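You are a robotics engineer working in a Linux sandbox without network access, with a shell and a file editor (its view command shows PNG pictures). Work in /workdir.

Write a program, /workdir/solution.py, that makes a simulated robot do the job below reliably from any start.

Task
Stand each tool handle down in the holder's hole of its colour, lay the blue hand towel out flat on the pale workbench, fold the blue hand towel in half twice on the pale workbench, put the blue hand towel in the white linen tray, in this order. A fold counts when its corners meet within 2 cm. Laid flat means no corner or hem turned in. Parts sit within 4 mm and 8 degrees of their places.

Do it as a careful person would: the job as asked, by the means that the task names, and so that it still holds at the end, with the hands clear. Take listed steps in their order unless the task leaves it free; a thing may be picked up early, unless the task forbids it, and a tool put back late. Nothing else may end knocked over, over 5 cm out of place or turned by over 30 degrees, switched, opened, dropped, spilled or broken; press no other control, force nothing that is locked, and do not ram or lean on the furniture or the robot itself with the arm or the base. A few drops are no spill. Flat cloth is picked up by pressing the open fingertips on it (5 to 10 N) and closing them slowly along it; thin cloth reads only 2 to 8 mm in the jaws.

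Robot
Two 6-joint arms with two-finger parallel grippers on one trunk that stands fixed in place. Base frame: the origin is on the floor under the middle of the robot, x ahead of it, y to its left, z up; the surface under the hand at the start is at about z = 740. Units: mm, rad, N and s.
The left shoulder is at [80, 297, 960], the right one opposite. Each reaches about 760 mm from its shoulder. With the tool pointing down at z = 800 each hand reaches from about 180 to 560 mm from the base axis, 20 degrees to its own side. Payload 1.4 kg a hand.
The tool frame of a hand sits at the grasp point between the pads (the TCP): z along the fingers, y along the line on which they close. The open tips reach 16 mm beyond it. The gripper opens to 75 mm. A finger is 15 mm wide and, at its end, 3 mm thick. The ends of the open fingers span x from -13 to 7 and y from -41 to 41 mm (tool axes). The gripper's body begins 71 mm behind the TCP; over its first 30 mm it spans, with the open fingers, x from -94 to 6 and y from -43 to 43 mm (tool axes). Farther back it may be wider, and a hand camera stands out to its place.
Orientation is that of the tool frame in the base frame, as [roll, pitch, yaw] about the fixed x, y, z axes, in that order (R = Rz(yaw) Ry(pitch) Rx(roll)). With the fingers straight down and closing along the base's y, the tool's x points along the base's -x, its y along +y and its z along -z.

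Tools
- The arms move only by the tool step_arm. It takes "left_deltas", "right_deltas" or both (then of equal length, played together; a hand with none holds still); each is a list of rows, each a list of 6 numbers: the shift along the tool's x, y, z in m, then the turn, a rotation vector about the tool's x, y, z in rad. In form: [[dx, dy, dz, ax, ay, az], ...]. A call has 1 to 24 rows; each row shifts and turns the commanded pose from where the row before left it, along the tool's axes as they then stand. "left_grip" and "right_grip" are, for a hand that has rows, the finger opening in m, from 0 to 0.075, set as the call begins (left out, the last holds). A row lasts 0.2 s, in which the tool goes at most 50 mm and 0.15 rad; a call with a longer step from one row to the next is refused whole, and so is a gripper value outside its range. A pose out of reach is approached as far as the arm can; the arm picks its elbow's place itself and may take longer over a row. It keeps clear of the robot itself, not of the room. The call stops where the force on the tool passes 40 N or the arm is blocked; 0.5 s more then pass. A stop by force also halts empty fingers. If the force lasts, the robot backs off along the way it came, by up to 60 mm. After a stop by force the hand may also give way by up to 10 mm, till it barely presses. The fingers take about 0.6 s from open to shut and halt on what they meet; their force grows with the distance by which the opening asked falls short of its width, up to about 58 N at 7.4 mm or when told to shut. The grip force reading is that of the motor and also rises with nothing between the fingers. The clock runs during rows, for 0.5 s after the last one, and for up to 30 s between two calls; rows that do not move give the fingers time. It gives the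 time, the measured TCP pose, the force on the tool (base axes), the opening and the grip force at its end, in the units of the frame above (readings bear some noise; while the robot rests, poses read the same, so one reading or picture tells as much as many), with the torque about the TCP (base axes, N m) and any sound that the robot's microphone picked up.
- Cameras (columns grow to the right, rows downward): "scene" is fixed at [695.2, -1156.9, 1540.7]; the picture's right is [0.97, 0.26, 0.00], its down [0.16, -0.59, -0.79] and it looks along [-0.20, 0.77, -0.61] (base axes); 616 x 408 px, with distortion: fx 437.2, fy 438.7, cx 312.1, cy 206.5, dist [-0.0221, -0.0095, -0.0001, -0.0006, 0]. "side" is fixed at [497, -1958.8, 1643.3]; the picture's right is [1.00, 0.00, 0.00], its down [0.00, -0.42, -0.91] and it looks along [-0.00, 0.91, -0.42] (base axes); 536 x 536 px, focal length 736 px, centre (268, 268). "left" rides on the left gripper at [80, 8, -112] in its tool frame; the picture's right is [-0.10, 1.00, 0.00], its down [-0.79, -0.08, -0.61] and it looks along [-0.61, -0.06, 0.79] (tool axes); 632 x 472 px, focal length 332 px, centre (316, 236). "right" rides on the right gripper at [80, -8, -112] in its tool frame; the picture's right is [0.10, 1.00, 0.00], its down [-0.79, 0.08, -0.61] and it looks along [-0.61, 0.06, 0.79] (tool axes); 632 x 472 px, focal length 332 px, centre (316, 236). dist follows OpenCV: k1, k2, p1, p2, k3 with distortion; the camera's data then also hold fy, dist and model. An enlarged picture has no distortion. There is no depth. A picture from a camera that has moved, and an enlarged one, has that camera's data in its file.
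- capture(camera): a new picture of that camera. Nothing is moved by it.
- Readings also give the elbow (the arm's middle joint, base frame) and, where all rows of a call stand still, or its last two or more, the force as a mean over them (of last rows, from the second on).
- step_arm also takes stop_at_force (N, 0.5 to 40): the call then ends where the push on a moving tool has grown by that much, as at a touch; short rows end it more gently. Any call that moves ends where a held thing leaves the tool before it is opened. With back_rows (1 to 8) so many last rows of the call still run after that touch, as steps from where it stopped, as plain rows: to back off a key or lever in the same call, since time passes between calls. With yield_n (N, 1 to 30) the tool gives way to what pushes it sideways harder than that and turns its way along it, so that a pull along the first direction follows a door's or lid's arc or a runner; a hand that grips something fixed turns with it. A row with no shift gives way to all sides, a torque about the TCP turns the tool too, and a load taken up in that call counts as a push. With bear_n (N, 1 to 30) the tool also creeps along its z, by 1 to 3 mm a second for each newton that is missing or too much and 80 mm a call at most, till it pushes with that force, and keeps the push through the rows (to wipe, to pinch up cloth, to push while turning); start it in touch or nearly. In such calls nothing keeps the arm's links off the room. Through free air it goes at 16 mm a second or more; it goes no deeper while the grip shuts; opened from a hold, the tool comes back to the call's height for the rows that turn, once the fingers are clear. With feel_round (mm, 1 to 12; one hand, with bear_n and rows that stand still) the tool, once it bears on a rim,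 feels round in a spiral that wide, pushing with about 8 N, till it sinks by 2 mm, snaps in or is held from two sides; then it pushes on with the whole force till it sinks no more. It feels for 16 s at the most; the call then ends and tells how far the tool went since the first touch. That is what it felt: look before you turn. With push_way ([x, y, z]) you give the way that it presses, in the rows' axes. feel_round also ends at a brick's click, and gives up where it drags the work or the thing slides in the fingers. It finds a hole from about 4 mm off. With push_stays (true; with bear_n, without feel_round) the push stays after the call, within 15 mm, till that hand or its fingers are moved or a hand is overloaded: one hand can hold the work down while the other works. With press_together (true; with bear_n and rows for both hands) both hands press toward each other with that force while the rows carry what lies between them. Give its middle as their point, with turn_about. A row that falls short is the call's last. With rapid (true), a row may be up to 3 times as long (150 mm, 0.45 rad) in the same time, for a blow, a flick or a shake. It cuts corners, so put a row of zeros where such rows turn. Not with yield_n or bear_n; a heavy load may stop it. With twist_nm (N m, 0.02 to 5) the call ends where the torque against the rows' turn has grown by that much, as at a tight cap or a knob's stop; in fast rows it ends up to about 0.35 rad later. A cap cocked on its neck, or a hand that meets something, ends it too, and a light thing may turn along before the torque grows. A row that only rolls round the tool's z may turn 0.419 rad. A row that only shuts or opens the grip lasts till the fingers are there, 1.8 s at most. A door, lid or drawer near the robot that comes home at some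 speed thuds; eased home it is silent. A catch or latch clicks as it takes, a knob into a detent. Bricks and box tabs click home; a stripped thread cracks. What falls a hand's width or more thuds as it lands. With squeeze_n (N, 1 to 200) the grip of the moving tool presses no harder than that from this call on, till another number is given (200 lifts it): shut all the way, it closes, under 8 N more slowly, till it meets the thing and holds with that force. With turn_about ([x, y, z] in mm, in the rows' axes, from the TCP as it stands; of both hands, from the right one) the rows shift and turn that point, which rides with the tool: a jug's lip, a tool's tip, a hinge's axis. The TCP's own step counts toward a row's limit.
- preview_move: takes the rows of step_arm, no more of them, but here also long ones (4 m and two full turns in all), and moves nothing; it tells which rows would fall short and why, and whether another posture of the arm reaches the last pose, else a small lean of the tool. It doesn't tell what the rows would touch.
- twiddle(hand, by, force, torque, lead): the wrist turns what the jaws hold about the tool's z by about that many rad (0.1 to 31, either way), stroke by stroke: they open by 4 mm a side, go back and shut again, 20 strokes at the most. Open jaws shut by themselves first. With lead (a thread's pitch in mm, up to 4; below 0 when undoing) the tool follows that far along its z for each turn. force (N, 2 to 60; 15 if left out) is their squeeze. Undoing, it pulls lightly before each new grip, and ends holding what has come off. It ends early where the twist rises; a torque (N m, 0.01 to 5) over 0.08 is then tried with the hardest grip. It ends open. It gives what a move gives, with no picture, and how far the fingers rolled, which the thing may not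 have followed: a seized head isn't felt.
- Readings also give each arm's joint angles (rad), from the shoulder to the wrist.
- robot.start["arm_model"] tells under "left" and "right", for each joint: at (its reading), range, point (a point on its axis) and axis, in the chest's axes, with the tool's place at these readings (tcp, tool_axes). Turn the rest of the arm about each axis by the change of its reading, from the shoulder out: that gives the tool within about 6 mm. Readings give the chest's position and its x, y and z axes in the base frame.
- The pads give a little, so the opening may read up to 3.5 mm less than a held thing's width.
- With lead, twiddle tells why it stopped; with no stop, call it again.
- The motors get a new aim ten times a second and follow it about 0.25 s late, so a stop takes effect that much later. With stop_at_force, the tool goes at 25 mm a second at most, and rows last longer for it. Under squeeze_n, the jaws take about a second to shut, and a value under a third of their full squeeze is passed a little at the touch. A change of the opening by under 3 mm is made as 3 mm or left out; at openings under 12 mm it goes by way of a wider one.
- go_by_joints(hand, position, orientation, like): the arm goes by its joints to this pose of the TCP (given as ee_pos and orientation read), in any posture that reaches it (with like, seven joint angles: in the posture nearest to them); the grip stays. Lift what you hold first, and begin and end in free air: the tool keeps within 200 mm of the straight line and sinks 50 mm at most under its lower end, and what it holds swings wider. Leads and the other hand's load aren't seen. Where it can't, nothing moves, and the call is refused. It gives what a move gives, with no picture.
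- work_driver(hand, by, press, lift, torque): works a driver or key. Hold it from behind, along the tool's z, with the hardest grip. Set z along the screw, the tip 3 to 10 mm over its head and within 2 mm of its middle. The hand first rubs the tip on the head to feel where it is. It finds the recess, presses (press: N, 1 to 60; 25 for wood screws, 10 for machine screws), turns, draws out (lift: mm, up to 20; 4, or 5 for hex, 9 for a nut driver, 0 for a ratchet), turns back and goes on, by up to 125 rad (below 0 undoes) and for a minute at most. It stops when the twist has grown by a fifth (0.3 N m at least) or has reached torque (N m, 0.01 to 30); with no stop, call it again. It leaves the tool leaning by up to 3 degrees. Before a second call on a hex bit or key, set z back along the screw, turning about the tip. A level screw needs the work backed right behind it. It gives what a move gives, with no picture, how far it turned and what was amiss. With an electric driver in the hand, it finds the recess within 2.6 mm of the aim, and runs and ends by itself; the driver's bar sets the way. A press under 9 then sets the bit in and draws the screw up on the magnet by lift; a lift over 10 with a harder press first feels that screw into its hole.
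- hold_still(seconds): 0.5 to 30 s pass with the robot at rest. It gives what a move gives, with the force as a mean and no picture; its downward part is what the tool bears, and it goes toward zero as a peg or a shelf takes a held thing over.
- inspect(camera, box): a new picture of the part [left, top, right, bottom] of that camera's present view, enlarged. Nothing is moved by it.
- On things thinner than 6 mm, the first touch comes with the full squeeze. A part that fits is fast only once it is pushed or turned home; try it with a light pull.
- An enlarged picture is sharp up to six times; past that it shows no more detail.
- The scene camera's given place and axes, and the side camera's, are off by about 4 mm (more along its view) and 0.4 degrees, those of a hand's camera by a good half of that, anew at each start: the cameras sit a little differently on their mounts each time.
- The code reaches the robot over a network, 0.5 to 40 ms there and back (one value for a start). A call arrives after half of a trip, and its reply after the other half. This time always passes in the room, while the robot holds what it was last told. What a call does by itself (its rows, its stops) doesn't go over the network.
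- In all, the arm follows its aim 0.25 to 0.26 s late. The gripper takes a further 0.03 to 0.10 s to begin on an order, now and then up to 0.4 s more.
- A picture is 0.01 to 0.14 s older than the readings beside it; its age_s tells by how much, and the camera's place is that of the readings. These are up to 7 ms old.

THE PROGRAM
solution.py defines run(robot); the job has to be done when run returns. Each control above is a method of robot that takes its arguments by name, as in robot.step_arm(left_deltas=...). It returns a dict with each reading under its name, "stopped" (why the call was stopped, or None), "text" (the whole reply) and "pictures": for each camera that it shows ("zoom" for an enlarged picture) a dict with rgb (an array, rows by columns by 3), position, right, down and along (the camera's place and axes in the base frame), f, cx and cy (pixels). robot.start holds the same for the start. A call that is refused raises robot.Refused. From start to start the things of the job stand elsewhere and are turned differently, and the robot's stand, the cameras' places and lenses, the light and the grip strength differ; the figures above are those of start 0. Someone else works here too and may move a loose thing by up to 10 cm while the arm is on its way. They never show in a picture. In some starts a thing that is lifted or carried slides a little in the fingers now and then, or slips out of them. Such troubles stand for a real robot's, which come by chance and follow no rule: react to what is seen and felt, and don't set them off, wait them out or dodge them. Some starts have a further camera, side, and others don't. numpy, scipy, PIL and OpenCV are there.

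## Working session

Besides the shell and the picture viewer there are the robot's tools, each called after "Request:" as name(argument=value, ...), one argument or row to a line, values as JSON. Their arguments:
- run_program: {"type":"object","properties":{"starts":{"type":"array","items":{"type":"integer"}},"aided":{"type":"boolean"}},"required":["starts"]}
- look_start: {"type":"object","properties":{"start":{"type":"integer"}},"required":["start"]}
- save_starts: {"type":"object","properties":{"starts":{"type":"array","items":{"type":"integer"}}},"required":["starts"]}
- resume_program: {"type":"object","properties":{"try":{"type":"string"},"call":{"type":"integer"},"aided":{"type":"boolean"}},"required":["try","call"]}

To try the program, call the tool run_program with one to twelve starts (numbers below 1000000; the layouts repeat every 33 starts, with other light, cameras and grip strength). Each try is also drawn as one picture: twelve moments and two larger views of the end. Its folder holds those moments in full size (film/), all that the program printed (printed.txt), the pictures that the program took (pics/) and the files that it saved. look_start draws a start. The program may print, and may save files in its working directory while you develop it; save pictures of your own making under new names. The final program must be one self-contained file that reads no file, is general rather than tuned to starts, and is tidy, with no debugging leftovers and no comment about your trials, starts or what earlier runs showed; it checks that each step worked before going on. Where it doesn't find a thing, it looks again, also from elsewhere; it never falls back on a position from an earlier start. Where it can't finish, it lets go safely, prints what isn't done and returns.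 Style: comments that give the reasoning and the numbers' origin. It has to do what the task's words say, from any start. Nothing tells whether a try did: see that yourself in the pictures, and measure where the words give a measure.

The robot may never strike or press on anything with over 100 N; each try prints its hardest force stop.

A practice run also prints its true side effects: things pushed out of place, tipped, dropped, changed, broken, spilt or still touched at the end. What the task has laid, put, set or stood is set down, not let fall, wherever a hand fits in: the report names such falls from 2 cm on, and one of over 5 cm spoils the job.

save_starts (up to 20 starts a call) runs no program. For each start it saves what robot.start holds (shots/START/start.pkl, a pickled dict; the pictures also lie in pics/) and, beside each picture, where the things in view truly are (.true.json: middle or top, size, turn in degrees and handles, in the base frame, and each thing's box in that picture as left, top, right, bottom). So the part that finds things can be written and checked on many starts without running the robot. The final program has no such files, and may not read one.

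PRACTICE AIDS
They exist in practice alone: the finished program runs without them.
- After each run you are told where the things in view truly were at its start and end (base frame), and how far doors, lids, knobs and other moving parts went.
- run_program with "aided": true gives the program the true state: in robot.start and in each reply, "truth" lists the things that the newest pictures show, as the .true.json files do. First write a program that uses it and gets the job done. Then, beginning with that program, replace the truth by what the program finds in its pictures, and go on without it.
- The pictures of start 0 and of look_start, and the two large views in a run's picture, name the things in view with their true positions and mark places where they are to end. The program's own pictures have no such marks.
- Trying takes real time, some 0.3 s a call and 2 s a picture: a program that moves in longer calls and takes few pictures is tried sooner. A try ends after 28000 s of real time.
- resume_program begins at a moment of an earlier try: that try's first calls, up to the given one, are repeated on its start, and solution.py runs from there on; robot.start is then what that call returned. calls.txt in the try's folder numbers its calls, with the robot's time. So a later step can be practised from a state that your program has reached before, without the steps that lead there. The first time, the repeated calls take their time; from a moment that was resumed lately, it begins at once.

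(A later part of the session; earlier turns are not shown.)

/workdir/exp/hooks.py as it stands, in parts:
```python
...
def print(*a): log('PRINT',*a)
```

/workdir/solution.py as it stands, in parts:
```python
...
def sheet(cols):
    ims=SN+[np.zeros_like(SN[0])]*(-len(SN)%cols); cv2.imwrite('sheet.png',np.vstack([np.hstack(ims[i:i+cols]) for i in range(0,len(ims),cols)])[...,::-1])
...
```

```bash
cd /workdir && cat src/40_calib.py src/50_tool_sight.py
```

```text
# ---------------------------------------------------------------- calibration

# Where the left hand goes to look at the bench (x, y, z, yaw, lean).  The postures span those of the job
# and stay 100 mm over anything on the bench.  The right hand takes them mirrored and half a round later,
# so that the hands are never both near the middle.
SURVEY = [(330, 300, 900, -85, -20), (440, 280, 920, -10, 30), (330, 250, 1000, 0, 0), (400, 220, 900, 60, 0),
          (330, 130, 960, 20, 0), (440, 70, 910, -20, 20), (290, 60, 910, -50, 0), (420, 150, 920, -70, 5)]
FINGERTIPS = np.array([[4.8, -39.7, TIP], [4.8, 39.7, TIP]])      # the open tips' corners that the camera sees


def woody(rgb):
    """Pale wood under any of the lights: clearly more red than blue, and not as red as paint."""
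    red, green, blue = np.moveaxis(rgb.astype(np.float32) + 1, -1, 0)
    return (red > 1.25 * blue) & (green > 1.12 * blue) & (green > 0.7 * red) & (red > 60)


def gripper_outline(pictures):
    """The gripper is what stays dark or grey while the room passes behind it.  Returns its mask and its two tips."""
    stack = np.array([picture["rgb"][..., :3] for picture in pictures])
    bright = np.percentile(stack.max(axis=3), 70, axis=0)
    level = (np.median(bright[-60:, 250:380]) + np.median(bright[:150])) / 2
    colourless = np.ptp(stack, axis=3).max(axis=0) < 30        # facets that catch the light
    mask = patches(cv2.morphologyEx(((bright < level) | colourless).astype(np.uint8), cv2.MORPH_OPEN, disc(1)))[0]
    middle = int(pictures[0]["cx"])
    tips = []
    for first, part in ((0, mask[:, :middle]), (middle, mask[:, middle:])):
        rows, columns = np.nonzero(part)
        tips.append((first + columns[rows <= rows.min() + 1].mean(), rows.min()))
    mask[:np.min(tips, axis=0)[1].astype(int) - 2] = False
    holes = ndimage.binary_fill_holes(np.pad(mask, ((0, 1), (0, 0)), constant_values=True))[:-1]
    return grown(holes, 3), np.array(tips)


def bench_features(view):
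    """SIFT features of the picture laid onto the bench, where grain looks alike from every side."""
    grid = Grid(view.position[:2] - 400, view.position[:2] + 400, 1.0)
    plan, seen = view.plan(grid)
    seen &= np.linalg.norm(grid.places() - view.position[:2], axis=2) < 1.7 * (view.position[2] - BENCH)
    grey = np.log(cv2.cvtColor(plan, cv2.COLOR_RGB2GRAY).astype(np.float32) + 10)
    weight = seen.astype(np.float32)
    detail = grey - cv2.blur(grey * weight, (21, 21)) / np.maximum(cv2.blur(weight, (21, 21)), 1e-3)
    left, top, width, height = cv2.boundingRect(seen.astype(np.uint8))
    crop = np.s_[top:top + height, left:left + width]
    image = np.clip(128 + 600 * detail * weight, 0, 255).astype(np.uint8)[crop]
    sift = cv2.SIFT_create(0, 3, 0.02, 12)
    found = {key.pt: key for key in sift.detect(image, shrunk(seen, 4).astype(np.uint8)[crop])}
    keys = sorted(found.values(), key=lambda key: -key.response)[:1500]
    for key in keys:
        key.angle = 0       # the plan's turn is known to a few degrees
    keys, descriptors = sift.compute(image, keys)
    pixels = np.array([key.pt for key in keys]) + (left, top)
    places = grid.place(pixels)
    rays = (np.column_stack([places, np.full(len(places), BENCH)]) - view.position) @ view.axes
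    # Only open, pale wood is the bench top itself: the tool board is darker, and its rest is crossed by tools.
    smooth = cv2.medianBlur(plan, 9)
    wood = woody(smooth) & seen
    pale = wood & (smooth[..., 1] > 0.72 * np.percentile(np.r_[smooth[..., 1][wood], 0], 85))
    on_wood = shrunk(pale | ~seen, 18)[tuple(pixels.astype(int).T[::-1])]
    descriptors /= np.linalg.norm(descriptors, axis=1, keepdims=True) + 1e-6
    return places.astype(np.float32), rays / rays[:, 2:], descriptors, on_wood


def match_features(a, b):
    """Index pairs of features that look alike and agree on one warp of the plan."""
    likeness = a[2] @ b[2].T
    for axis in range(2):       # 6 degrees and 25 mm of error shift a feature by less than this
        likeness[np.abs(a[0][:, axis, None] - b[0][:, axis]) > 80] = 0
    rows, best = np.arange(len(likeness)), likeness.argmax(axis=1)
    first = likeness[rows, best]
    likeness[rows, best] = 0
    clear = (1 - first < 0.65 * (1 - likeness.max(axis=1))) & (first > 0.7)
    pairs = np.column_stack([rows[clear], best[clear]])
    if len(pairs) < 15:
        return pairs[:0]
    agree = cv2.findHomography(a[0][pairs[:, 0]], b[0][pairs[:, 1]], cv2.RANSAC, 5.0)[1]
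    pairs = pairs[agree.ravel() > 0] if agree is not None else pairs[:0]
    return pairs[::max(1, len(pairs) // 80)] if len(pairs) >= 12 else pairs[:0]


def fit_errors(arms, shots):
    """Fit both arms' errors to the shots, each (hand, link angles, picture).  Returns the gripper masks."""
    outlines = {hand: gripper_outline([shot[2] for shot in shots if shot[0] == hand]) for hand in HANDS}
    features = [bench_features(View(picture, arms[hand].camera_pose(arms[hand].true_pose(links)), outlines[hand][0]))
                for hand, links, picture in shots]
    matches = []
    for i, j in itertools.combinations(range(len(shots)), 2):
        a, b = match_features(features[i], features[j]).T
        matches.append((np.full(len(a), i), np.full(len(a), j), features[i][1][a], features[j][1][b], features[i][3][a] & features[j][3][b]))
    first, second, rays_first, rays_second, on_wood = map(np.concatenate, zip(*matches))
    if min(np.bincount(np.r_[first, second], minlength=len(shots))[[s[0] == hand for s in shots]].sum()
           for hand in HANDS) < 300:
        raise Failed("the hand cameras see too little of the bench to calibrate the arms")
    lens = {hand: picture for hand, _, picture in shots}

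    def misfits(x):
        errors = dict(zip(HANDS, x.reshape(2, -1) * Arm.SPREAD))
        poses = [arms[hand].camera_pose(arms[hand].true_pose(links, errors[hand]), errors[hand]) for hand, links, _ in shots]
        positions, axes = (np.array(part) for part in zip(*poses))
        slopes, hits = [], []
        for index, rays in ((first, rays_first), (second, rays_second)):
            rays = np.einsum("nij,nj->ni", axes[index], rays)
            slopes.append(rays[:, :2] / rays[:, 2:])
            hits.append(positions[index, :2] + slopes[-1] * (BENCH - positions[index, 2:]))
        # Two sights of one thing meet the bench at the same place, or, if it stands higher, apart along
        # `way` only.  The gaps are scaled to a 300 mm high camera, lest a shrunk world fit best.
        gap = (hits[0] - hits[1]) * 600 / (positions[first, 2:] + positions[second, 2:] - 2 * BENCH)
        way = (slopes[0] - slopes[1]) / (np.linalg.norm(slopes[0] - slopes[1], axis=1, keepdims=True) + 1e-6)
        seen = np.r_[gap[:, 0] * way[:, 1] - gap[:, 1] * way[:, 0], (gap * way).sum(axis=1)[on_wood]]
        tips = [View(lens[hand], arms[hand].true_mount(errors[hand])).project(FINGERTIPS) - outlines[hand][1]
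                for hand in HANDS]
        return seen, np.r_[np.ravel(tips) / 0.7, x]

    x = np.zeros(2 * len(Arm.SPREAD))
    for scale in (30, 15, 8, 4, 2, 1.5, 1, 1, 1, 1):
        seen, priors = misfits(x)
        # Matches of one picture share that picture's error, so about thirty of them count as one.
        weights = np.r_[1 / np.sqrt(30 * (scale ** 2 + seen ** 2)), np.ones(len(priors))]
        now = np.r_[seen, priors]
        jacobian = np.array([np.concatenate(misfits(x + 1e-3 * e)) - now for e in np.eye(len(x))]).T * 1e3
        x -= np.linalg.lstsq(jacobian * weights[:, None], now * weights, rcond=None)[0]
    misfit = float(np.median(np.abs(misfits(x)[0])))
    for hand, errors in zip(HANDS, x.reshape(2, -1)):
        arms[hand].errors = errors * Arm.SPREAD
    return {hand: outlines[hand][0] for hand in HANDS}, misfit


def calibrate(rig):
    """Find this start's errors of joints and cameras from pictures of the bench.  Returns those views."""
    shots = [(hand, rig.arms[hand].links(), rig.robot.start["pictures"][hand]) for hand in HANDS]
    for k in range(len(SURVEY)):
        x, y, z, yaw, lean = SURVEY[k]
        left = vec(x, y, z), facing(yaw, lean)
        x, y, z, yaw, lean = SURVEY[(k + len(SURVEY) // 2) % len(SURVEY)]
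        rig.move({"left": left, "right": (vec(x, -y, z), facing(-yaw, lean))}, grips={hand: 75 for hand in HANDS})
        rig.calm()
        shots += [(hand, rig.arms[hand].links(), rig.call("capture", camera=hand)["pictures"][hand]) for hand in HANDS]
    rig.gripper, misfit = fit_errors(rig.arms, shots)
    for hand in HANDS:      # the gripper's body is a neutral grey; it is made to read 48
        body = [picture["rgb"][-70:-5, 200:450, :3] for seen_by, _, picture in shots if seen_by == hand]
        rig.gains[hand] = 48 / np.mean(body, axis=(0, 1, 2))
    print(f"calibrated: pictures agree within {misfit:.2f} mm")
    arms = rig.arms
    return [View(picture, arms[hand].camera_pose(arms[hand].true_pose(links)), rig.gripper[hand], rig.gains[hand])
            for hand, links, picture in shots]



# ---------------------------------------------------------------- seeing the tools and their holder

COLOURS = ("green", "red", "black", "yellow", "blue")
# Sizes measured in pictures.
HANDLE_LENGTH, HANDLE_RADIUS = 106.0, 6.5
ON_REST = BENCH + 27.0          # a tool's axis as it lies in the notches of the rest
HOLDER_TOP = BENCH + 54.0
HOLE_RADIUS, RING_RADIUS, HOLE_PITCH = 7.7, 13.0, 36.0


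def channels(rgb):
    return np.moveaxis(cv2.GaussianBlur(rgb, (3, 3), 0).astype(np.float32) + 4, -1, 0)


def painted(rgb, colour):
    """Where a picture has a handle's or ring's colour, by ratios that shadows don't change."""
    red, green, blue = channels(rgb)
    return {"red": (red > 2.0 * green) & (blue > 0.75 * green),
            "green": (green > 1.35 * red) & (green > 1.2 * blue),
            "blue": (blue > 1.9 * red) & (blue > 1.4 * green),
            "yellow": (green > 2.1 * blue) & (green > 0.7 * red) & (red > green),
            "black": (green < 85) & (red < 1.3 * blue) & (blue < 1.3 * red) & (green < 1.2 * red),
            # Seen from the side, the black handle mirrors the bench and its neighbours.
            "dark": (green < 80) & (red < 1.7 * green) & (green < 1.3 * red) & (blue < 1.4 * red)}[colour]


def whitish(rgb):
    red, green, blue = channels(rgb)
    return (green > 85) & (red < 1.25 * blue) & (blue < 1.2 * red)


def annulus(inner, outer, step):
    """A kernel that takes the mean over a ring."""
    reach = int(outer / step) + 1
    radii = step * np.hypot(*np.mgrid[-reach:reach + 1, -reach:reach + 1])
    kernel = ((radii >= inner) & (radii <= outer)).astype(np.float32)
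    return kernel / kernel.sum()


def find_ring(view, colour, near=None):
    """The middle of the empty hole with a ring of that colour on white, or None."""
    middle, reach = (view.position[:2], 350) if near is None else (near, 24)
    masks = painted(view.rgb, colour), whitish(view.rgb)
    for step in (2.0, 0.4):
        grid = Grid(middle - reach - 20, middle + reach + 20, step)
        paint, white = (view.plan_mask(grid, HOLDER_TOP, mask).astype(np.float32) for mask in masks)
        band, around = annulus(HOLE_RADIUS + 0.5, RING_RADIUS, step), annulus(RING_RADIUS, RING_RADIUS + 5, step)
        scores = cv2.filter2D(paint, -1, band) * cv2.filter2D(white - paint, -1, around)
        _, score, _, pixel = cv2.minMaxLoc(scores)
        middle, reach = grid.place(pixel), 4
    return middle if score > 0.25 else None


class Handle:
    """A lying tool's handle in one view, taken to be level and as high as on the rest."""

    def __init__(self, view, grid, patch, plan, seen):
        points = grid.place(np.argwhere(patch)[:, ::-1])
        middle, way, scatter = fit_line(points)
        ends = middle + np.outer(np.percentile((points - middle) @ way, [0.5, 99.5]) + [-0.5, 0.5], way)
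        # Seen at a slant, the rim of a round end covers more than its middle does.
        slant = np.abs((ends - view.position[:2]) @ way) / (view.position[2] - ON_REST)
        self.whole = grid.sample(seen, ends + np.outer([-4, 4], way)).all()
        ends += np.outer([1, -1] * slant * 0.7 * HANDLE_RADIUS, way)
        self.length = norm(ends[1] - ends[0])
        self.likely = 2.3 < scatter < 7 and (0.7 if self.whole else 0.35) < self.length / HANDLE_LENGTH < 1.3
        # Beyond the neck comes the steel ferrule, which is greyer than the wood to either side of it.
        ferrule = []
        for end, out in zip(ends, (-way, way)):
            strip = end + np.arange(4, 15)[:, None, None] * out + np.outer([-2, -1, 0, 1, 2, -11, -9, 9, 11], [-out[1], out[0]])
            colour = np.log(grid.sample(plan, strip) + 10.0).mean(axis=0)
            tint = colour[:, 2] - colour[:, 0]
            ferrule.append(min(abs(tint[:5].mean() - tint[5:7].mean()), abs(tint[:5].mean() - tint[7:].mean())))
        self.sure = abs(ferrule[1] - ferrule[0])
        self.ends = np.column_stack([ends if ferrule[1] > ferrule[0] else ends[::-1], [ON_REST] * 2])   # butt, neck
        self.way = unit(self.ends[1] - self.ends[0])
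        self.middle = self.ends.mean(axis=0)
        self.eye = view.position


def handles(view, colour):
    """What looks like a lying handle of that colour, whole ones and those of the right length first."""
    grid = Grid(view.position[:2] - 330, view.position[:2] + 330, 0.7)
    plan, seen = view.plan(grid, ON_REST)
    mask = view.plan_mask(grid, ON_REST, painted(view.rgb, colour))
    mask = grown(shrunk(shrunk(grown(mask, 2), 2), 4), 4)       # fill highlights, drop thin shadows
    found = [Handle(view, grid, patch, plan, seen) for patch in patches(mask, 800)]
    return sorted((h for h in found if h.likely), key=lambda h: (not h.whole, abs(h.length - HANDLE_LENGTH)))


def meeting(eyes, points):
    """The place nearest to the rays from the eyes through the points."""
    across = [np.eye(3) - np.outer(unit(p - eye), unit(p - eye)) for eye, p in zip(eyes, points)]
    return np.linalg.lstsq(sum(across), sum(a @ eye for a, eye in zip(across, eyes)), rcond=None)[0]


def upright_handle(view, colour, hole, lowest):
    """Where a handle stands or hangs near a hole, judged in the upright plane through the hole that faces the
    camera.  Returns that plane's level direction, the offset of the handle's lowest part along it, its slant
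    (mm per mm) and the height of that part; or None.  Nothing under the height `lowest` is looked at."""
    ahead = unit(hole - view.position[:2])
    across = vec(-ahead[1], ahead[0])
    offsets, heights = np.arange(-30, 30, 0.25), np.arange(lowest, lowest + 50, 0.5)
    points = vec(hole, 0) + offsets[:, None] * vec(across, 0) + heights[:, None, None] * UP
    pixels = view.project(points).astype(np.float32)
    mask = painted(view.rgb, "dark" if colour == "black" else colour)
    mask = cv2.remap(mask.astype(np.float32), pixels, None, cv2.INTER_LINEAR) > 0.5
    for patch in patches(grown(shrunk(shrunk(grown(mask, 3), 3), 6), 6), 1000):
        first, last = offsets[patch.argmax(axis=1)], offsets[::-1][patch[:, ::-1].argmax(axis=1)]
        rows = np.flatnonzero(patch.any(axis=1) & (abs(last - first - 2 * HANDLE_RADIUS) < 3))
        rows = rows[rows < rows.min(initial=len(heights)) + 56]     # higher up the fingers hide it
        if len(rows) > 20:
            foot = heights[patch.any(axis=1).argmax()]
            slant, offset = np.polyfit(heights[rows] - foot, (first + last)[rows] / 2, 1)
            dip = (view.position[2] - foot) / norm(hole - view.position[:2])
            return across, offset, slant, foot + dip * (HANDLE_RADIUS - 2)
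    return None
```

```bash
cd /workdir && cat src/55_tools.py; cat exp/dev.py exp/hooks.py exp/snap.py exp/t50.py exp/off.py v2.sh v3.sh
```

```text
# ---------------------------------------------------------------- standing the tools in the holder

# A lying tool is taken with the fingers leaning toward its butt.  It then stands upright when they lean by
# 90 degrees less that, which keeps the camera over the rest.  More lean, or a hold farther from the butt,
# would bring the fingers' slanting backs onto the rest's second rail.
PICK_LEAN, HOLD_AT = 28.0, 60.0
BITE = 10.5                     # the TCP over the tool's axis: the fingertips then reach 8 mm under it
HOLE_DEPTH = 36.0
OVER_TOOLS = HOLDER_TOP + 150   # the TCP passes over standing tools at this height
LOOKOUTS = [(340, 300, -90, -20), (470, 300, -90, -5), (300, 400, 0, 0), (500, 380, 0, 30), (520, 160, 0, 30),
            (330, 130, 0, 0), (250, 300, 0, -10), (450, 0, -20, 25)]      # x, y, yaw, lean


class Toolwork:
    """The left hand stands the tools in their holes, while the right hand's camera watches from the side."""

    def __init__(self, rig, views):
        self.rig, self.arm = rig, rig.arms["left"]
        self.views = list(views)        # the newest last
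        self.holes = {}
        self.notches = {}               # where each tool lay on the rest
        self.standing = set()

    def look(self):
        self.views.append(self.rig.look("left"))
        return self.views[-1]

    def go(self, *poses, **options):
        """Move the left hand; being stopped on the way, as by a tool slipping out, fails the step."""
        trouble = self.rig.move({"left": list(poses)}, **options)
        if trouble:
            raise Failed(trouble)

    def rise(self):
        point, rotation = self.arm.pose
        self.go(self.arm.eased((vec(point[:2], max(point[2], OVER_TOOLS)), rotation)))

    def look_round(self):
        for x, y, yaw, lean in LOOKOUTS:
            self.go(self.arm.eased((vec(x, y, OVER_TOOLS + 15), facing(yaw, lean))), grips={"left": 75})
            yield self.look()

    # The holder

    def find_holes(self, views):
        """Each hole is where the views agree.  Filled or hidden holes keep their place in the row."""
        found = {colour: [] for colour in COLOURS}
        for view in views:
            for colour in set(COLOURS) - self.standing:
                found[colour] += [ring for ring in [find_ring(view, colour)] if ring is not None]
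        found = {colour: np.median(rings, axis=0) for colour, rings in found.items() if rings}
        if self.holes and found:
            old, new = np.array([self.holes[colour] for colour in found]), np.array(list(found.values()))
            spin = turn([0, 0, np.arctan2(cross(old - old[0], new - new[0]).sum(), ((old - old[0]) * (new - new[0])).sum())])
            found = {colour: new.mean(axis=0) + spin[:2, :2] @ (hole - old.mean(axis=0)) for colour, hole in self.holes.items()}
        if len(found) == len(COLOURS) and abs(np.ptp(self.along_row(found)) - 4 * HOLE_PITCH) < 8:
            self.holes = found
            return True
        return False

    @staticmethod
    def along_row(holes):
        points = np.array(list(holes.values()))
        return points @ fit_line(points)[1]

    def holder(self):
        """The holder and what stands in it, as things to keep clear of."""
        middle, way, _ = fit_line(np.array(list(self.holes.values())))
        return [Box(middle, heading(way), 190, 60, HOLDER_TOP)] + [
            Box(self.holes[colour], 0, 24, 24, HOLDER_TOP + 120) for colour in self.standing]

    def watch(self):
        """From here the right camera looks along the row at 25 degrees, so that no tool hides another."""
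        place = self.holder()[0].middle - 450 * toward(65)
        self.rig.move({"right": (vec(place, 960), facing(65, 40))})

    # Picking a tool up

    def glimpses(self, colour):
        """Where a tool may lie: by the pictures at hand, newest first, and then by new ones."""
        for view in itertools.chain(self.views[:-22:-1], self.look_round()):
            yield from handles(view, colour)[:1]

    def find_tool(self, colour):
        """Bring the camera over the tool and return its butt and neck."""
        tried = []
        for handle in self.glimpses(colour):
            if any(norm(handle.middle - middle) < 25 for middle in tried):
                continue
            tried.append(handle.middle)
            for _ in range(3):
                middle, yaw = handle.middle, heading(handle.way)
                poses = [(middle + vec(20 * toward(way), height), facing(way, lean)) for height in (58, 100, 190)
                         for way in sorted((yaw, yaw + 180), key=lambda way: abs(wrap(way + 60))) for lean in (-PICK_LEAN, -10, 10)]
                poses = [pose for pose in poses if self.arm.reaches(pose) and clear_of(self.holder() + [BEAM], pose, 75, 8)]
                if not poses:
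                    break
                self.go_over(poses[0], 75)
                near = [seen for seen in handles(self.look(), colour) if norm(seen.middle - middle) < 130]
                if not near:
                    break
                handle = near[0]
                if handle.whole:
                    return self.fix_height(colour, handle)[::self.right_way(colour, handle)]
            self.rise()
        raise Failed("it is nowhere to be seen")

    def right_way(self, colour, handle):
        """1 if the views of this handle agree on which end is its butt, -1 if they say it is the other.
        In the gripper's shadow the ferrule is hard to make out, so earlier views have their say."""
        vote = handle.sure
        for view in self.views[-2:-22:-1]:
            if abs(vote) > 0.3:
                break
            vote += sum(other.sure * (other.way @ handle.way) for other in handles(view, colour)
                        if other.whole and norm(other.middle - handle.middle) < 15)
        return 1 if vote >= 0 else -1

    def fix_height(self, colour, handle):
        """A handle that seems as long as it is lies as high as on the rest; any other takes a second view."""
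        if abs(handle.length - HANDLE_LENGTH) < 2.5:
            return handle.ends
        point, rotation = self.arm.pose
        aside = 45 * rotation[:, 1] * np.sign((point[:2] - self.holder()[0].middle) @ rotation[:2, 1])
        self.go((point + aside + 30 * UP, rotation))
        ends = handle.eye + (handle.ends - handle.eye) * HANDLE_LENGTH / handle.length
        for other in handles(self.look(), colour)[:1]:
            if other.whole and norm(other.ends[0] - handle.ends[0]) < 25:
                ends = (ends + [meeting((handle.eye, other.eye), pair) for pair in zip(handle.ends, other.ends)]) / 2
        ends[:, 2] = np.maximum(ends[:, 2], BENCH + HANDLE_RADIUS)
        return ends

    def go_over(self, pose, opening):
        """Go to a pose the straight way if that is clear of the holder and its tools, else over them."""
        now = self.arm.pose
        if all(clear_of(self.holder(), between(now, pose, share), opening, 6) for share in np.linspace(0.1, 0.9, 9)):
            self.go(pose, grips={"left": opening})
        else:
            above = [self.arm.eased((vec(point[:2], OVER_TOOLS), rotation)) for point, rotation in (now, pose)]
            self.go(*above, pose, grips={"left": opening})

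    def grasp(self, ends, lean, flip=0):
        """The pose that holds a lying tool; flipped, the camera is on the side of its tip."""
        way = unit(ends[1] - ends[0])
        rotation = facing(heading(way) + flip, lean + np.degrees(np.arcsin(way[2])) * (-1 if flip else 1))
        return ends[0] + HOLD_AT * way + (BITE if lean < 0 else BITE - 2) * UP, rotation

    def take(self, pose):
        self.go_over(raised(pose, 25), 26)
        self.rig.settle({"left": raised(pose, 25)}, 2.5)
        self.go(pose, speed=50)
        self.rig.settle({"left": pose})
        self.rig.still(["left"], 4, grips={"left": 0})
        if not 8 < self.arm.opening < 16:
            raise Failed(f"the fingers closed to {self.arm.opening:.0f} mm")

    def pick_up(self, colour):
        """Take the tool so that it can be stood upright.  Returns its butt in the tool frame."""
        for _ in range(2):
            ends = self.find_tool(colour)
            self.notches.setdefault(colour, ends)
            boxes = self.holder() + [BEAM]
            pose = self.grasp(ends, -PICK_LEAN)
            if self.arm.reaches(pose) and clear_of(boxes, pose, 26):
                self.take(pose)
                point, rotation = self.arm.pose
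                return rotation.T @ (ends[0] - point) * [1, 0, 1]       # the fingers centre it
            # A tool that has fallen awkwardly goes back into its notch first.
            for lean, flip in itertools.product((0, 15, -15), (0, 180)):
                pose, back = self.grasp(ends, lean, flip), self.grasp(self.notches[colour], lean, flip)
                if self.arm.reaches(pose, back) and clear_of(boxes, pose, 26, 0):
                    self.take(pose)
                    self.go(raised(pose, 70), speed=100)
                    self.go(raised(back, 60), raised(back, 15))
                    self.rig.settle({"left": raised(back, 15)})
                    self.go(back, speed=50)
                    self.rig.still(["left"], 3, grips={"left": 26})
                    self.go(raised(back, 50))
                    self.look()
                    break
            else:
                break
        raise Failed("it lies where the hand can't take it")

    # Putting it into its hole

    def sight(self, colour, butt):
        """Compare the held handle with its ring in both hand cameras.  Each tells how far they are apart across
        its view, whatever the error in its own pose.  Returns the hole, the butt and the handle's slant."""
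        hole = self.holes[colour]
        # Faint first guesses from the arm's readings stand in for a view that fails.
        ways, holes, offsets, slants = list(0.1 * np.eye(2)), list(0.1 * hole), list(0.1 * (butt[:2] - hole)), [0, 0]
        feet = []
        for view in (self.look(), self.rig.look_closely("right", vec(hole, HOLDER_TOP + 20), 55)):
            ring = find_ring(view, colour, hole)
            seen = None if ring is None else upright_handle(view, colour, ring, HOLDER_TOP + 8)
            if seen is not None:
                for column, value in zip((ways, holes, offsets, slants, feet), (seen[0], seen[0] @ ring) + seen[1:]):
                    column.append(value)
        if not feet:
            return None
        hole, offset, slant = np.linalg.lstsq(ways, np.column_stack([holes, offsets, slants]), rcond=None)[0].T
        return hole, vec(hole + offset, feet[0]), slant

    def insert(self, colour, held):
        """Stand the held tool in its hole; `held` is its butt in the tool frame."""
        rig, rotation = self.rig, facing(0, 90 - PICK_LEAN)

        def butt():
            return self.arm.pose[0] + self.arm.pose[1] @ held

        def over(place, height):
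            return vec(place, HOLDER_TOP + height) - rotation @ held, rotation

        hole = self.holes[colour]
        midway = vec(hole[0] - 150, (hole[1] + self.arm.pose[0][1]) / 2, 890), facing(-60, 0)
        self.go(raised(self.arm.pose, 35), midway, over(hole - (60, 0), 45), over(hole, 32))
        for attempt in range(10):
            self.go(over(hole, 18), speed=60)
            seen = self.sight(colour, butt())
            if seen is None:
                # The holder may have been moved: look at it from farther back, and come again.
                self.go(over(hole - (90, 0), 50))
                if self.arm.opening < 8 or not self.find_holes([self.look()]):
                    raise Failed("the tool or its hole is out of sight")
                hole = self.holes[colour]
                self.go(over(hole - (60, 0), 45), over(hole, 32))
                continue
            hole, foot, slant = seen
            held = self.arm.pose[1].T @ (foot - self.arm.pose[0])
            if norm(slant) > 0.08 and attempt < 6:      # it has turned in the fingers by more than the hole allows
                rotation = turn(np.arctan(vec(slant[1], -slant[0], 0))) @ rotation
                continue
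            # The wrist is soft: a butt that lands on the rim slides away from the robot, so aim a little short.
            aim = hole - ((1.2, 2.5, 0.0)[attempt % 3], 0)
            self.go(over(aim, 6), speed=50)
            rig.settle({"left": over(aim, 6)}, 1.0)
            self.go(over(aim, -9), speed=30)
            if butt()[2] < HOLDER_TOP - 4:
                break
        else:
            raise Failed("it would not go into its hole")
        # Go down till the camera is just over the lying tools; the tool slides the last few millimetres.
        room = hand_points(over(hole, 0), 13)[:, 2].min() - (ON_REST + HANDLE_RADIUS + 6)
        self.go(over(hole, -np.clip(room, 12, HOLE_DEPTH - 3)), speed=45)
        rig.still(["left"], 3, grips={"left": 24})
        point = self.arm.pose[0]
        self.go(*[(point + shift, rotation) for shift in ((0, 0, 14), (-30, 0, 28), (-70, 0, 55))])

    def stands(self, colour):
        """Seen by the right camera: the handle comes straight up out of its hole."""
        hole = self.holes[colour]
        view = self.rig.look_closely("right", vec(hole, HOLDER_TOP + 20), 55)
        seen = upright_handle(view, colour, hole, HOLDER_TOP + 8)
        return seen is not None and abs(seen[1]) < 10 and abs(seen[2]) < 0.14 and seen[3] < HOLDER_TOP + 13

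    def let_go(self, colour):
        """After a failed step: a tool still in the hand is laid back into its notch, and the hand goes up."""
        self.go(self.arm.eased(raised(self.arm.pose, 45)))
        if 8 < self.arm.opening < 16 and colour in self.notches:
            back = self.grasp(self.notches[colour], -PICK_LEAN)
            self.go((vec(back[0][:2], 890), facing(-60, 0)), raised(back, 30), raised(back, 2))
            self.rig.still(["left"], 3, grips={"left": 26})
        self.rise()
        self.views.clear()

    def run(self):
        """Returns the colours of the tools that don't stand in their holes."""
        if not (self.find_holes(self.views) or self.find_holes(self.look_round())):
            return list(COLOURS)
        self.watch()
        # From the far end of the row, so that the right camera's view of the next hole stays free.
        for colour in sorted(COLOURS, key=lambda colour: -self.holes[colour][1]):
            for _ in range(4):
                try:
                    self.insert(colour, self.pick_up(colour))
                except Failed as failure:
                    print(f"the {colour} tool: {failure}")
                    self.let_go(colour)
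                if self.stands(colour):
                    self.standing.add(colour)
                    break
        self.rise()
        return [colour for colour in COLOURS if not self.stands(colour)]

import pickle, time, os, copy
np.set_printoptions(precision=1,suppress=True,linewidth=200)
def dump(name,obj): pickle.dump(obj,open(name+'.pkl','wb'))
class Spy:
    """counts calls and keeps the newest truth"""
    def __init__(s,robot,n=0): s._r=robot; s.n=n; s.start=robot.start; s.Refused=robot.Refused; s.truth={}; s.last=robot.start; s._t(robot.start)
    def _t(s,r):
        for t in r.get('truth') or []: s.truth[t['name']]=t
    def __getattr__(s,name):
        def f(**kw):
            s.n+=1; r=getattr(s._r,name)(**kw); s._t(r)
            if 'clock' in r: s.last=r
            if r.get('stopped') or 'out of reach' in r['text']: log('   !',s.n,[l[-170:] for l in extra(r)])
            return r
        return f
def extra(r): return [l for l in r['text'].split('\n') if not l.startswith(('left_','right_','chest','clock')) and 'joints allow' not in l]
def checkpoint(rig,name,more=None):
    dump('cp_'+name,(rig.robot.n,{h:dict(a.__dict__) for h,a in rig.arms.items()},rig.gripper,(more,rig.gains,'v2'))); log('CHECKPOINT',name,'call',rig.robot.n,'clock',rig.robot.last['clock'])
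def restore(robot,path):
    n,arms,gr,more=pickle.load(open('/workdir/runs/'+path+'.pkl','rb'))
    rig=Rig.__new__(Rig); rig.robot=Spy(robot,n); rig.gripper=gr; rig.arms={}
    for h,d in arms.items(): a=Arm.__new__(Arm); a.__dict__.update(d); rig.arms[h]=a
    if isinstance(more,tuple) and more[-1]=='v2': more,rig.gains,_=more
    else: rig.gains={h:48/np.mean(pickle.load(open('/workdir/shots/%s/start.pkl'%path.split('start')[1].split('/')[0],'rb'))['pictures'][h]['rgb'][-70:-5,200:450,:3],axis=(0,1)) for h in HANDS}
    for h,a in rig.arms.items():
        if not hasattr(a,'picture'): a.picture=pickle.load(open('/workdir/shots/%s/start.pkl'%path.split('start')[1].split('/')[0],'rb'))['pictures'][h]
    rig.more=more; rig.clock=rig.calm_at=0
    return rig
def scene(rig,centre=(380,-30,800),half=330,cam='scene'):
    p=SC.get(cam)
    if p is None: p=SC[cam]=rig.call('capture',camera=cam)['pictures'][cam]
    v=View(p,(p['position'],camera_axes(p))); c=v.project(centre); r=half*v.f/norm(vec(centre)-v.position); h,w=v.rgb.shape[:2]
    box=[max(0,c[0]-r),max(0,c[1]-r*h/w),min(w,c[0]+r),min(h,c[1]+r*h/w)]
    return rig.call('inspect',camera=cam,box=[int(b) for b in box])['pictures']['zoom']
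SC={}
def tow(rig,msg=''):
    t=rig.robot.truth.get('blue hand towel',{}); print('  [',rig.robot.n,msg,'] towel',t.get('own_corners'),'open',t.get('lies_open'),'top',t.get('top_z'),{k:v for k,v in t.items() if k not in('name','centre','corners','top_z','own_corners','lies_open','box')})
    return np.array(t.get('own_corners',[]))
def state(rig,h,msg=''):
    a=rig.arms[h]; r=rig.robot.last; print('  [',rig.robot.n,msg,']',h,a.pose[0],'F',a.force,'open',a.opening,r[h+'_grip_force'],'lag',(a.command-a.q)*1000,extra(r))
def dist(c): print('   edges',[round(norm(c[k]-c[(k+1)%4])) for k in range(4)],'diag',round(norm(c[0]-c[2])),round(norm(c[1]-c[3])))
def pinch0(rig,spots,width=36,z=762,steps=(24,12,0),n=7):
    hs=list(spots)
    up={h:(vec(p,820),R) for h,(p,R) in spots.items()}
    rig.move(up,grips={h:width for h in hs}); rig.settle(up,2.5)
    rig.move({h:(vec(p,z),R) for h,(p,R) in spots.items()},speed=80)
    rig.still(hs,8,bear_n=n)
    for h in hs: state(rig,h,'bear')
    for w in steps:
        rig.still(hs,4,grips={h:w for h in hs},bear_n=n)
    for h in hs: state(rig,h,'closed')
def restore2(robot,path,n):
    rig=restore(robot,path); rig.robot.n=n
    for a in rig.arms.values(): a.read(robot.start); a.command=a.q.copy()
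    return rig
def survey0(rig,name,y=-70):
    views=[]
    for l,r in (((270,1000,5),(350,1020,20)),((430,1060,30),(330,940,-12))):
        rig.move({'left':(vec(l[0],y+135,l[1]),facing(-8,l[2])),'right':(vec(r[0],y-135,r[1]),facing(8,r[2]))},grips={'left':75,'right':75})
        views+=[rig.look(h) for h in HANDS]
    ch=Chart(views); im=ch.rgb.copy(); m=patches(ch.blue)[0]
    cv2.drawContours(im,[outline(m).astype(int)],-1,(255,255,0),1)
    c=tow(rig,name)
    if len(c):
        dist(c)
        for k,p in enumerate(c): u=tuple(map(int,TABLE.pixel(p))); cv2.circle(im,u,4,(255,0,0),1); cv2.putText(im,str(k+1),u,0,.5,(255,255,255))
    print('   area',m.sum()); cv2.imwrite(f'chart_{name}.png',im[:700,400:1000,::-1]); dump('views_'+name,[v.__dict__ for v in views])
    return ch,c
def two(x,z,lean,w=250,y=-70,yaw=20): return {'left':(vec(x,y+w/2,z),facing(-yaw,lean)),'right':(vec(x,y-w/2,z),facing(yaw,lean))}
def ways(*ps): return {h:[p[h] for p in ps] for h in HANDS}
def seq(pts,ns):
    out={h:[] for h in HANDS}
    for a,b,n in zip(pts,pts[1:],ns):
        for h in HANDS: out[h]+=[between(a[h],b[h],(i+1)/n) for i in range(n)]
    return out
def stretch(rig,x,z,lean,w,y=-70,yaw=20):
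    for k in range(10):
        rig.move(two(x,z,lean,w,y,yaw),speed=60)
        got=rig.pose('left')[0][1]-rig.pose('right')[0][1]
        print('   w',w,'got',round(got),[rig.arms[h].force for h in HANDS])
        if got<w-12: return got
        w+=12
    return got
def near_corner(rig,h,p,yaw,name=None):
    pose=(vec(p+35*toward(yaw),850),facing(yaw)); rig.move({h:pose},grips={h:75}); v=rig.look(h)
    g=Grid(p-110,p+110,0.5); ch=Chart([v],g); m=patches(ch.blue)[0]
    cs=corners_of(rim(m,g)); c=min(cs,key=lambda c:norm(c.point-p))
    print('   corner',c.point,'angle',round(c.angle),'inward',round(heading(c.inward)),'flaw',round(c.flaw,2))
    return c
def pinch1(rig,spots,width=28,steps=(19,12,0),n=7,lift=45,look=False):
    hs=list(spots)
    at=lambda z:{h:(vec(p,z),R) for h,(p,R) in spots.items()}
    rig.move(at(800),grips={h:width for h in hs})
    rig.move(at(770),speed=80); rig.settle(at(770),3); rig.move(at(761),speed=50)
    rig.still(hs,6,bear_n=n)
    print('   at',[rig.pose(h)[0]-vec(spots[h][0],0) for h in hs])
    if look: [rig.look(h) for h in hs]
    for w in steps: rig.still(hs,3,grips={h:w for h in hs},bear_n=n)
    rig.move({h:raised(rig.pose(h),lift) for h in hs},speed=90)
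    for h in hs: state(rig,h,'lifted')
    if look: [rig.look(h) for h in hs]
    assert all(rig.arms[h].opening>1 for h in hs)
def start_no():
    import re
    m=re.search(r'start(\d+)',os.getcwd()); return int(m.group(1)) if m else -1

class Chart:
    def __init__(self, views, grid=TABLE, z=CLOTH):
        self.grid = grid
        self.rgb = np.zeros(grid.shape + (3,), np.uint8)
        best = np.full(grid.shape, np.inf, np.float32)
        places = grid.places().astype(np.float32)
        for view in views:
            plan, seen = view.plan(grid, z)
            seen &= view.plan_mask(grid, z, ~grown(shrunk(blackish(view.rgb) & ~bluish(view.rgb), 2), 4))
            height = view.position[2] - z
            slope = np.linalg.norm(places - view.position[:2].astype(np.float32), axis=2) / height
            blur = height * (1 + slope ** 2)
            better = seen & (slope < 1.9) & (blur < best)
            self.rgb[better], best[better] = plan[better], blur[better]
        self.blue,self.seen=silhouette(views,bluish,grid,z)

def log(*a):
    with open('log.txt','a') as f: f.write(' '.join(map(str,a))+'\n')
def run(robot):
    import traceback
    try: main(robot)
    except Exception as e: print('EXC',repr(e)[:200],[(f.name,f.lineno) for f in traceback.extract_tb(e.__traceback__)][1:])
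def keep(w): return {k:(v.__dict__ if isinstance(v,Box) else [b.__dict__ for b in v] if k=='things' else v) for k,v in w.__dict__.items() if k not in('rig','arms','views','towel','near')}
def as_box(d): b=Box.__new__(Box); b.__dict__.update(d); return b
def revive(robot,path):
    rig=restore(robot,path); w=Towelwork.__new__(Towelwork); d=dict(rig.more); d['things']=[as_box(b) for b in d['things']]
    if d.get('tray'): d['tray']=as_box(d['tray'])
    w.__dict__.update(d); w.rig=rig; w.arms=rig.arms; return rig,w
def load_views(path,gains=1):
    out=[]
    for d in pickle.load(open(path if path.startswith(('/','runs')) else '/workdir/runs/'+path+'.pkl','rb')):
        v=View.__new__(View); v.__dict__.update(d); out.append(v)
    return out
def save_chart(w,name,extra=()):
    ch=Chart(w.views); im=ch.rgb.copy(); T=Towel(w.views)
    cv2.drawContours(im,[outline(T.mask).astype(int)],-1,(255,255,0),1)
    t=w.rig.robot.truth.get('blue hand towel',{}); c=np.array(t.get('own_corners',[]))
    for k,p in enumerate(c): u=tuple(map(int,TABLE.pixel(p))); cv2.circle(im,u,4,(255,0,0),1); cv2.putText(im,str(k+1),u,0,.5,(255,255,255))
    y=int(w.y+760); cv2.imwrite(f'chart_{name}.png',im[20:660,y-230:y+230,::-1]); dump('views_'+name,[v.__dict__ for v in w.views])
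    b,s=T.rectangle()
    log('  ',name,w.rig.robot.n,'open',t.get('lies_open'),'top',t.get('top_z'),'rect',b.middle,round(b.yaw),2*b.half,'stray',round(s),'area',T.area, 'edges',[round(norm(c[k]-c[(k+1)%4])) for k in range(len(c))])
def corners(rig,msg,cam=None):
    if cam: scene(rig,(550,-50,950),420,cam)
    else: rig.look('left')
    t=rig.robot.truth['blue hand towel']; log('  ',rig.robot.n,msg,[rig.pose(h)[0].round().tolist() for h in HANDS],[[int(v) for v in c] for c in t['own_corners']],t['lies_open'],'top',t['top_z'])
def prev(rig,h,pose):
    a=rig.arms[h]
    try: q=a.solve(pose)
    except OutOfReach: return 'no ik'
    r=rig.robot._r.preview_move(**{h+'_deltas':[a.row(a.command,q).tolist()]}); rig.robot.n+=1; return r['text'][:200]
def stack(rig,msg='',h='right'):
    rig.look(h); c=np.array(rig.robot.truth['blue hand towel']['own_corners']); log('  ',rig.robot.n,msg,c.astype(int).tolist(),'spread',round(max(norm(a-b) for a in c for b in c)),'top',rig.robot.truth['blue hand towel']['top_z']); return c

def slide(rig,P,Q,rows,force,**kw):
    d={f'{h}_deltas':[list(vec(P[h][1].T@(Q[h][0]-P[h][0])/1000/rows,rotvec(P[h][1].T@Q[h][1])/rows))]*rows for h in P}
    return rig.call('step_arm',**d,bear_n=force,**kw)
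def px_shift(a,b):
    s=cv2.SIFT_create(400,contrastThreshold=0.01); (ka,da),(kb,db)=[s.detectAndCompute(v.rgb,(~grown(v.hidden,6)).astype(np.uint8)) for v in (a,b)]
    m=[x for x,y in cv2.BFMatcher().knnMatch(da,db,k=2) if x.distance<.7*y.distance]
    return round(float(np.median([norm(np.subtract(ka[x.queryIdx].pt,kb[x.trainIdx].pt)) for x in m])),1) if m else -1
S=SIDE
def truth(rig,msg,h='left',look=True):
    if look: rig.look(h)
    t=rig.robot.truth.get('blue hand towel')
    if not t: return
    c=np.array(t['own_corners']); d=lambda i,j: round(norm(c[i]-c[j]))
    log('  ',rig.robot.n,msg,c.astype(int).tolist(),'open',t['lies_open'],'top',t['top_z'],'pairs',d(0,3),d(1,2),'spread',max(d(i,j) for i in range(4) for j in range(4)))
_survey=Cloth.survey; NS=[0]
def survey(w):
    _survey(w); T=w.towel; NS[0]+=1; save_chart(w,'%02d'%NS[0]); truth(w.rig,'   ',look=False); checkpoint(w.rig,'%02d'%NS[0],keep(w)); return T
Cloth.survey=survey
_take=Cloth.take
def take(w,grips,*a):
    log('  take',[(g.place.round(),round(g.way),g.yaw,g.lean) for g in grips.values()])
    try: _take(w,grips,*a)
    finally:
        log('  held',[w.arms[h].opening for h in grips]); [close_up(w.rig,h,'held') for h in grips]; truth(w.rig,'taken',look=False); sheet(6)
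Cloth.take=take
_lit=Towelwork.look_in_tray
def lit(w):
    vs=_lit(w); NS[0]+=1; dump('views_t%02d'%NS[0],[v.__dict__ for v in vs]); log('  tray',w.tray.middle,round(w.tray.yaw)); truth(w.rig,'tray',look=False)
    SN.append(cv2.resize(vs[0].rgb,(400,299),interpolation=cv2.INTER_AREA)); sheet(6); return vs
Towelwork.look_in_tray=lit
def begin(robot):
    rig=Rig(Spy(robot)); views=calibrate(rig); checkpoint(rig,'cal'); dump('views_cal',[w.__dict__ for w in views])
    tw=Toolwork(rig,views); tw.find_holes(views); return rig,Towelwork(rig,views,tw.holder())
def again(robot,path):
    rig,w=revive(robot,path); w.views=load_views(path.replace('cp_','views_')); w.towel=Towel(w.views); return rig,w
_call=Rig.call
def call(rig,name,**kw):
    r=_call(rig,name,**kw)
    if name=='preview_move' and 'fall short' in r['text']: log('   preview',rig.robot.n,r['text'][:260].replace('\n',' / '))
    return r
Rig.call=call
_print=print
def print(*a): log('PRINT',*a)
def hem(w,h,p,inward):
    T=Towel([w.rig.look(h)],Grid(p-80,p+80,0.5)); s=np.arange(-70,70,.5)
    pts=p+s[:,None]*toward(inward); return pts[np.argmax(T.covers(pts))]
def snap(rig,h,name):
    im=rig.look(h).rgb[110:260,190:440].copy(); cv2.putText(im,name,(2,12),0,.42,(255,0,0)); SN.append(im)
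SN=[]
def sheet(cols):
    ims=SN+[np.zeros_like(SN[0])]*(-len(SN)%cols); cv2.imwrite('sheet.png',np.vstack([np.hstack(ims[i:i+cols]) for i in range(0,len(ims),cols)])[...,::-1])
def close_up(rig,h,name,reach=42,up=0):
    p=rig.pose(h); im=cv2.resize(rig.look_closely(h,p[0]+(8-up)*p[1][:,2],reach).rgb,(400,299),interpolation=cv2.INTER_AREA); cv2.putText(im,name,(2,12),0,.45,(255,0,0)); SN.append(im)
LIMIT=8
_s2=Cloth.survey
def s2(w):
    if NS[0]>=LIMIT: raise RuntimeError('enough')
    _s2(w)
Cloth.survey=s2
def main(robot):
    rig,w=begin(robot); log('edge',w.edge,'limit',w.limit,'tray',w.tray and (w.tray.middle,w.tray.yaw)); print('left over',w.run())
import sys; sys.path.insert(0,'/workdir')
from solution import *
class Fake:
    Refused=Exception; start={}
def fake(path): return revive(Fake(),path)
#!/bin/bash
# v2.sh : log, scene zooms, charts and sheet of the newest run
d=$(ls -d /workdir/runs/* | tail -1); cd $d; cat log.txt; rm -f /tmp/m.png
python3 - <<'Q'
import glob,json,cv2,numpy as np
ims=[]
for f in sorted(glob.glob('pics/*zoom.png')):
    j=json.load(open(f[:-3]+'json'))
    if 700<abs(j['position'][1])<1700: ims.append(cv2.imread(f))
ims+=[cv2.imread(f) for f in sorted(glob.glob('chart*.png'))]
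H=330; ims=[cv2.resize(i,(int(i.shape[1]*H/i.shape[0]),H),interpolation=cv2.INTER_AREA) if i.shape[0]<i.shape[1] else cv2.resize(cv2.rotate(i,cv2.ROTATE_90_COUNTERCLOCKWISE),(int(i.shape[0]*H/i.shape[1]),H),interpolation=cv2.INTER_AREA) for i in ims]
rows=[[]]
for i in ims:
    if sum(k.shape[1] for k in rows[-1])+i.shape[1]>1500: rows.append([])
    rows[-1].append(i)
rows=[np.hstack(r) for r in rows if r]
for f in glob.glob('sheet*.png'):
    b=cv2.imread(f); s=min(1,1800/b.shape[1]); rows.append(cv2.resize(b,None,fx=s,fy=s,interpolation=cv2.INTER_AREA))
W=max(r.shape[1] for r in rows); cv2.imwrite('/tmp/m.png',np.vstack([np.pad(r,((0,0),(0,W-r.shape[1]),(0,0))) for r in rows]))
Q
#!/bin/bash
# v3.sh run : one row of charts a start
python3 - "$@" <<'Q'
import glob,sys,cv2,numpy as np
rows=[]
for d in sorted(sum([glob.glob('/workdir/runs/'+a+'*') for a in sys.argv[1:]],[])):
    ims=[cv2.resize(cv2.imread(f),(187,260),interpolation=cv2.INTER_AREA) for f in sorted(glob.glob(d+'/chart*.png'))][:10]
    if not ims: continue
    r=np.hstack(ims); cv2.putText(r,d.split('start')[1],(3,14),0,.5,(0,0,255),2); rows.append(r)
W=max(r.shape[1] for r in rows); cv2.imwrite('/tmp/m.png',np.vstack([np.pad(r,((0,2),(0,W-r.shape[1]),(0,0))) for r in rows]))
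Q
```

```bash
cd /workdir && cat exp/t62.py | head -60; tail -22 runs/112_start399/log.txt | cut -c1-220; python3 - <<'Q'
import cv2,numpy as np
a=[cv2.imread(f'/workdir/runs/112_start{n}/sheet.png') for n in (399,405)]
print([x.shape for x in a])
cv2.imwrite('/tmp/m.png',np.vstack([cv2.resize(x[:598],None,fx=.75,fy=.75,interpolation=cv2.INTER_AREA) for x in a]))
Q
```

```text
def pinch(ops): return [(-o/2,o,0) for o in ops]
def probe(w,h,place,lying,ops,lean=8,force=8,rows=3,watch=(),back=True):
    rig=w.rig; g=Grip(place,lying,-90*SIDE[h],lean,pinch(ops)); P={h:g.pose()}
    def C(): return np.array(rig.robot.truth['blue hand towel']['own_corners'])[:,:2]@toward(lying)
    w.go(lifted(P,40),grips={h:ops[0]}); w.press(P,force); rig.look(h); c0=C(); out=[]
    A=np.array([toward(lying),toward(lying+90)]); log('  probe',h,ops,'lean',lean,'F',force,'off(v,u)',A@(rig.pose(h)[0]-P[h][0])[:2])
    for o in ops[1:]:
        point,R=P[h]; shift=0*vec((point-rig.pose(h)[0])[:2],0)
        rig.call('step_arm',bear_n=force,**{h+'_grip':o/1000,h+'_deltas':[list(vec(R.T@shift/1000,0,0,0)/rows)]*rows})
        if o in watch or o==0:
            close_up(rig,h,str(o)); d=C()-c0; log('      ',o,rig.arms[h].opening,'top',d[[3,2]].round(),'bottom',d[[0,1]].round(),'hand',A@(rig.pose(h)[0]-P[h][0])[:2],(rig.pose(h)[0]-P[h][0])[2].round(1),rig.arms[h].force[2],rig.robot.last[h+'_grip_force'])
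    sheet(6)
    w.let_up(P,20); close_up(rig,h,'up'); d=C()-c0; log('       up',rig.arms[h].opening,'top',d[[3,2]].round(),'bottom',d[[0,1]].round())
    w.go(lifted(P,60),speed=90); close_up(rig,h,'up60',70); d=C()-c0; log('       up60',rig.arms[h].opening,'top',d[[3,2]].round(),'bottom',d[[0,1]].round()); scene(rig,vec(place,770),90); sheet(6)
    if back:
        for o in (14,28,ops[0]): rig.still([h],2,grips={h:o})
        w.let_up(P,30); rig.look(h); d=C()-c0; log('       after','top',d[[3,2]].round(),'bottom',d[[0,1]].round())
def frame(T):
    fl,nl,nr,fr=T.sides(T.rectangle()[0].yaw); left,right=(fl+nl)/2,(fr+nr)/2; across=unit(left-right); return left,right,across,heading(across)-90
def main(robot):
    rig,w=again(robot,'094_start337/cp_06'); left,right,across,lying=frame(w.towel)
    w.hover({'right':(vec(right,820),facing(lying+90,8))},37)
    probe(w,"right",right+22*across,lying,(43,37,31,25,19,13,0),watch=(31,19,13),back=False)
  take [(array([465., 110.]), 0, -90.0, 8), (array([ 463., -153.]), 0, 90.0, 8)]
  held [2.1, 2.1]
   137 taken [[673, 134, 741], [676, -156, 741], [250, -167, 741], [243, 130, 741]] open 0.92 top 766.0 pairs 430 426 spread 519
   05 152 open 0.51 top 758.0 rect [437.6 -22.1] -29 [297.5 231.7] stray 3 area 69405.0 edges [292, 9, 297, 9]
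   152     [[258, -39, 741], [515, -177, 741], [514, -186, 741], [252, -46, 741]] open 0.51 top 758.0 pairs 9 9 spread 297
CHECKPOINT 05 call 152 clock 181.8
  take [(array([485.,  64.]), -29, -90.0, 8), (array([ 393., -104.]), -29, 90.0, 18)]
PRINT lopsided [3, 1]
  held [3.0, 4.8]
   175 taken [[274, -52, 741], [489, -168, 741], [485, -176, 741], [270, -59, 741]] open 0.43 top 791.0 pairs 8 9 spread 245
   06 190 open 0.27 top 768.0 rect [444.6 -40.1] 89 [240.4 145.2] stray 11 area 34939.0 edges [5, 11, 6, 5]
   190     [[512, -141, 743], [517, -141, 744], [514, -151, 741], [511, -146, 742]] open 0.27 top 768.0 pairs 5 11 spread 11
CHECKPOINT 06 call 190 clock 228.0
  tray [ 414.  -398.7] 5
   195 tray [[512, -141, 743], [517, -141, 744], [514, -151, 741], [511, -146, 742]] open 0.27 top 768.0 pairs 5 11 spread 11
  take [(array([ 461., -160.]), 89, 270.0, 8)]
   ! 210 ['stops so far: 1, the hardest at 40 N', 'stopped in row 2 (right hand): the force on the tool passed its limit at 40 N (the readings are from after the stop); the commanded pose is now the measured one']
  held [3.6]
   213 taken [[490, -126, 755], [491, -122, 757], [495, -130, 754], [492, -131, 752]] open 0.25 top 773.0 pairs 6 9 spread 10
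  tray [ 414.  -398.7] 5
   224 tray [[512, -432, 745], [312, -462, 745], [285, -464, 745], [439, -420, 745]] open 0.27 top 790.0 pairs 74 27 spread 229
PRINT EXC RuntimeError('enough') [('main', 1881), ('run', 1640), ('s2', 1877)]
[(598, 2400, 3), (598, 2400, 3)]
```

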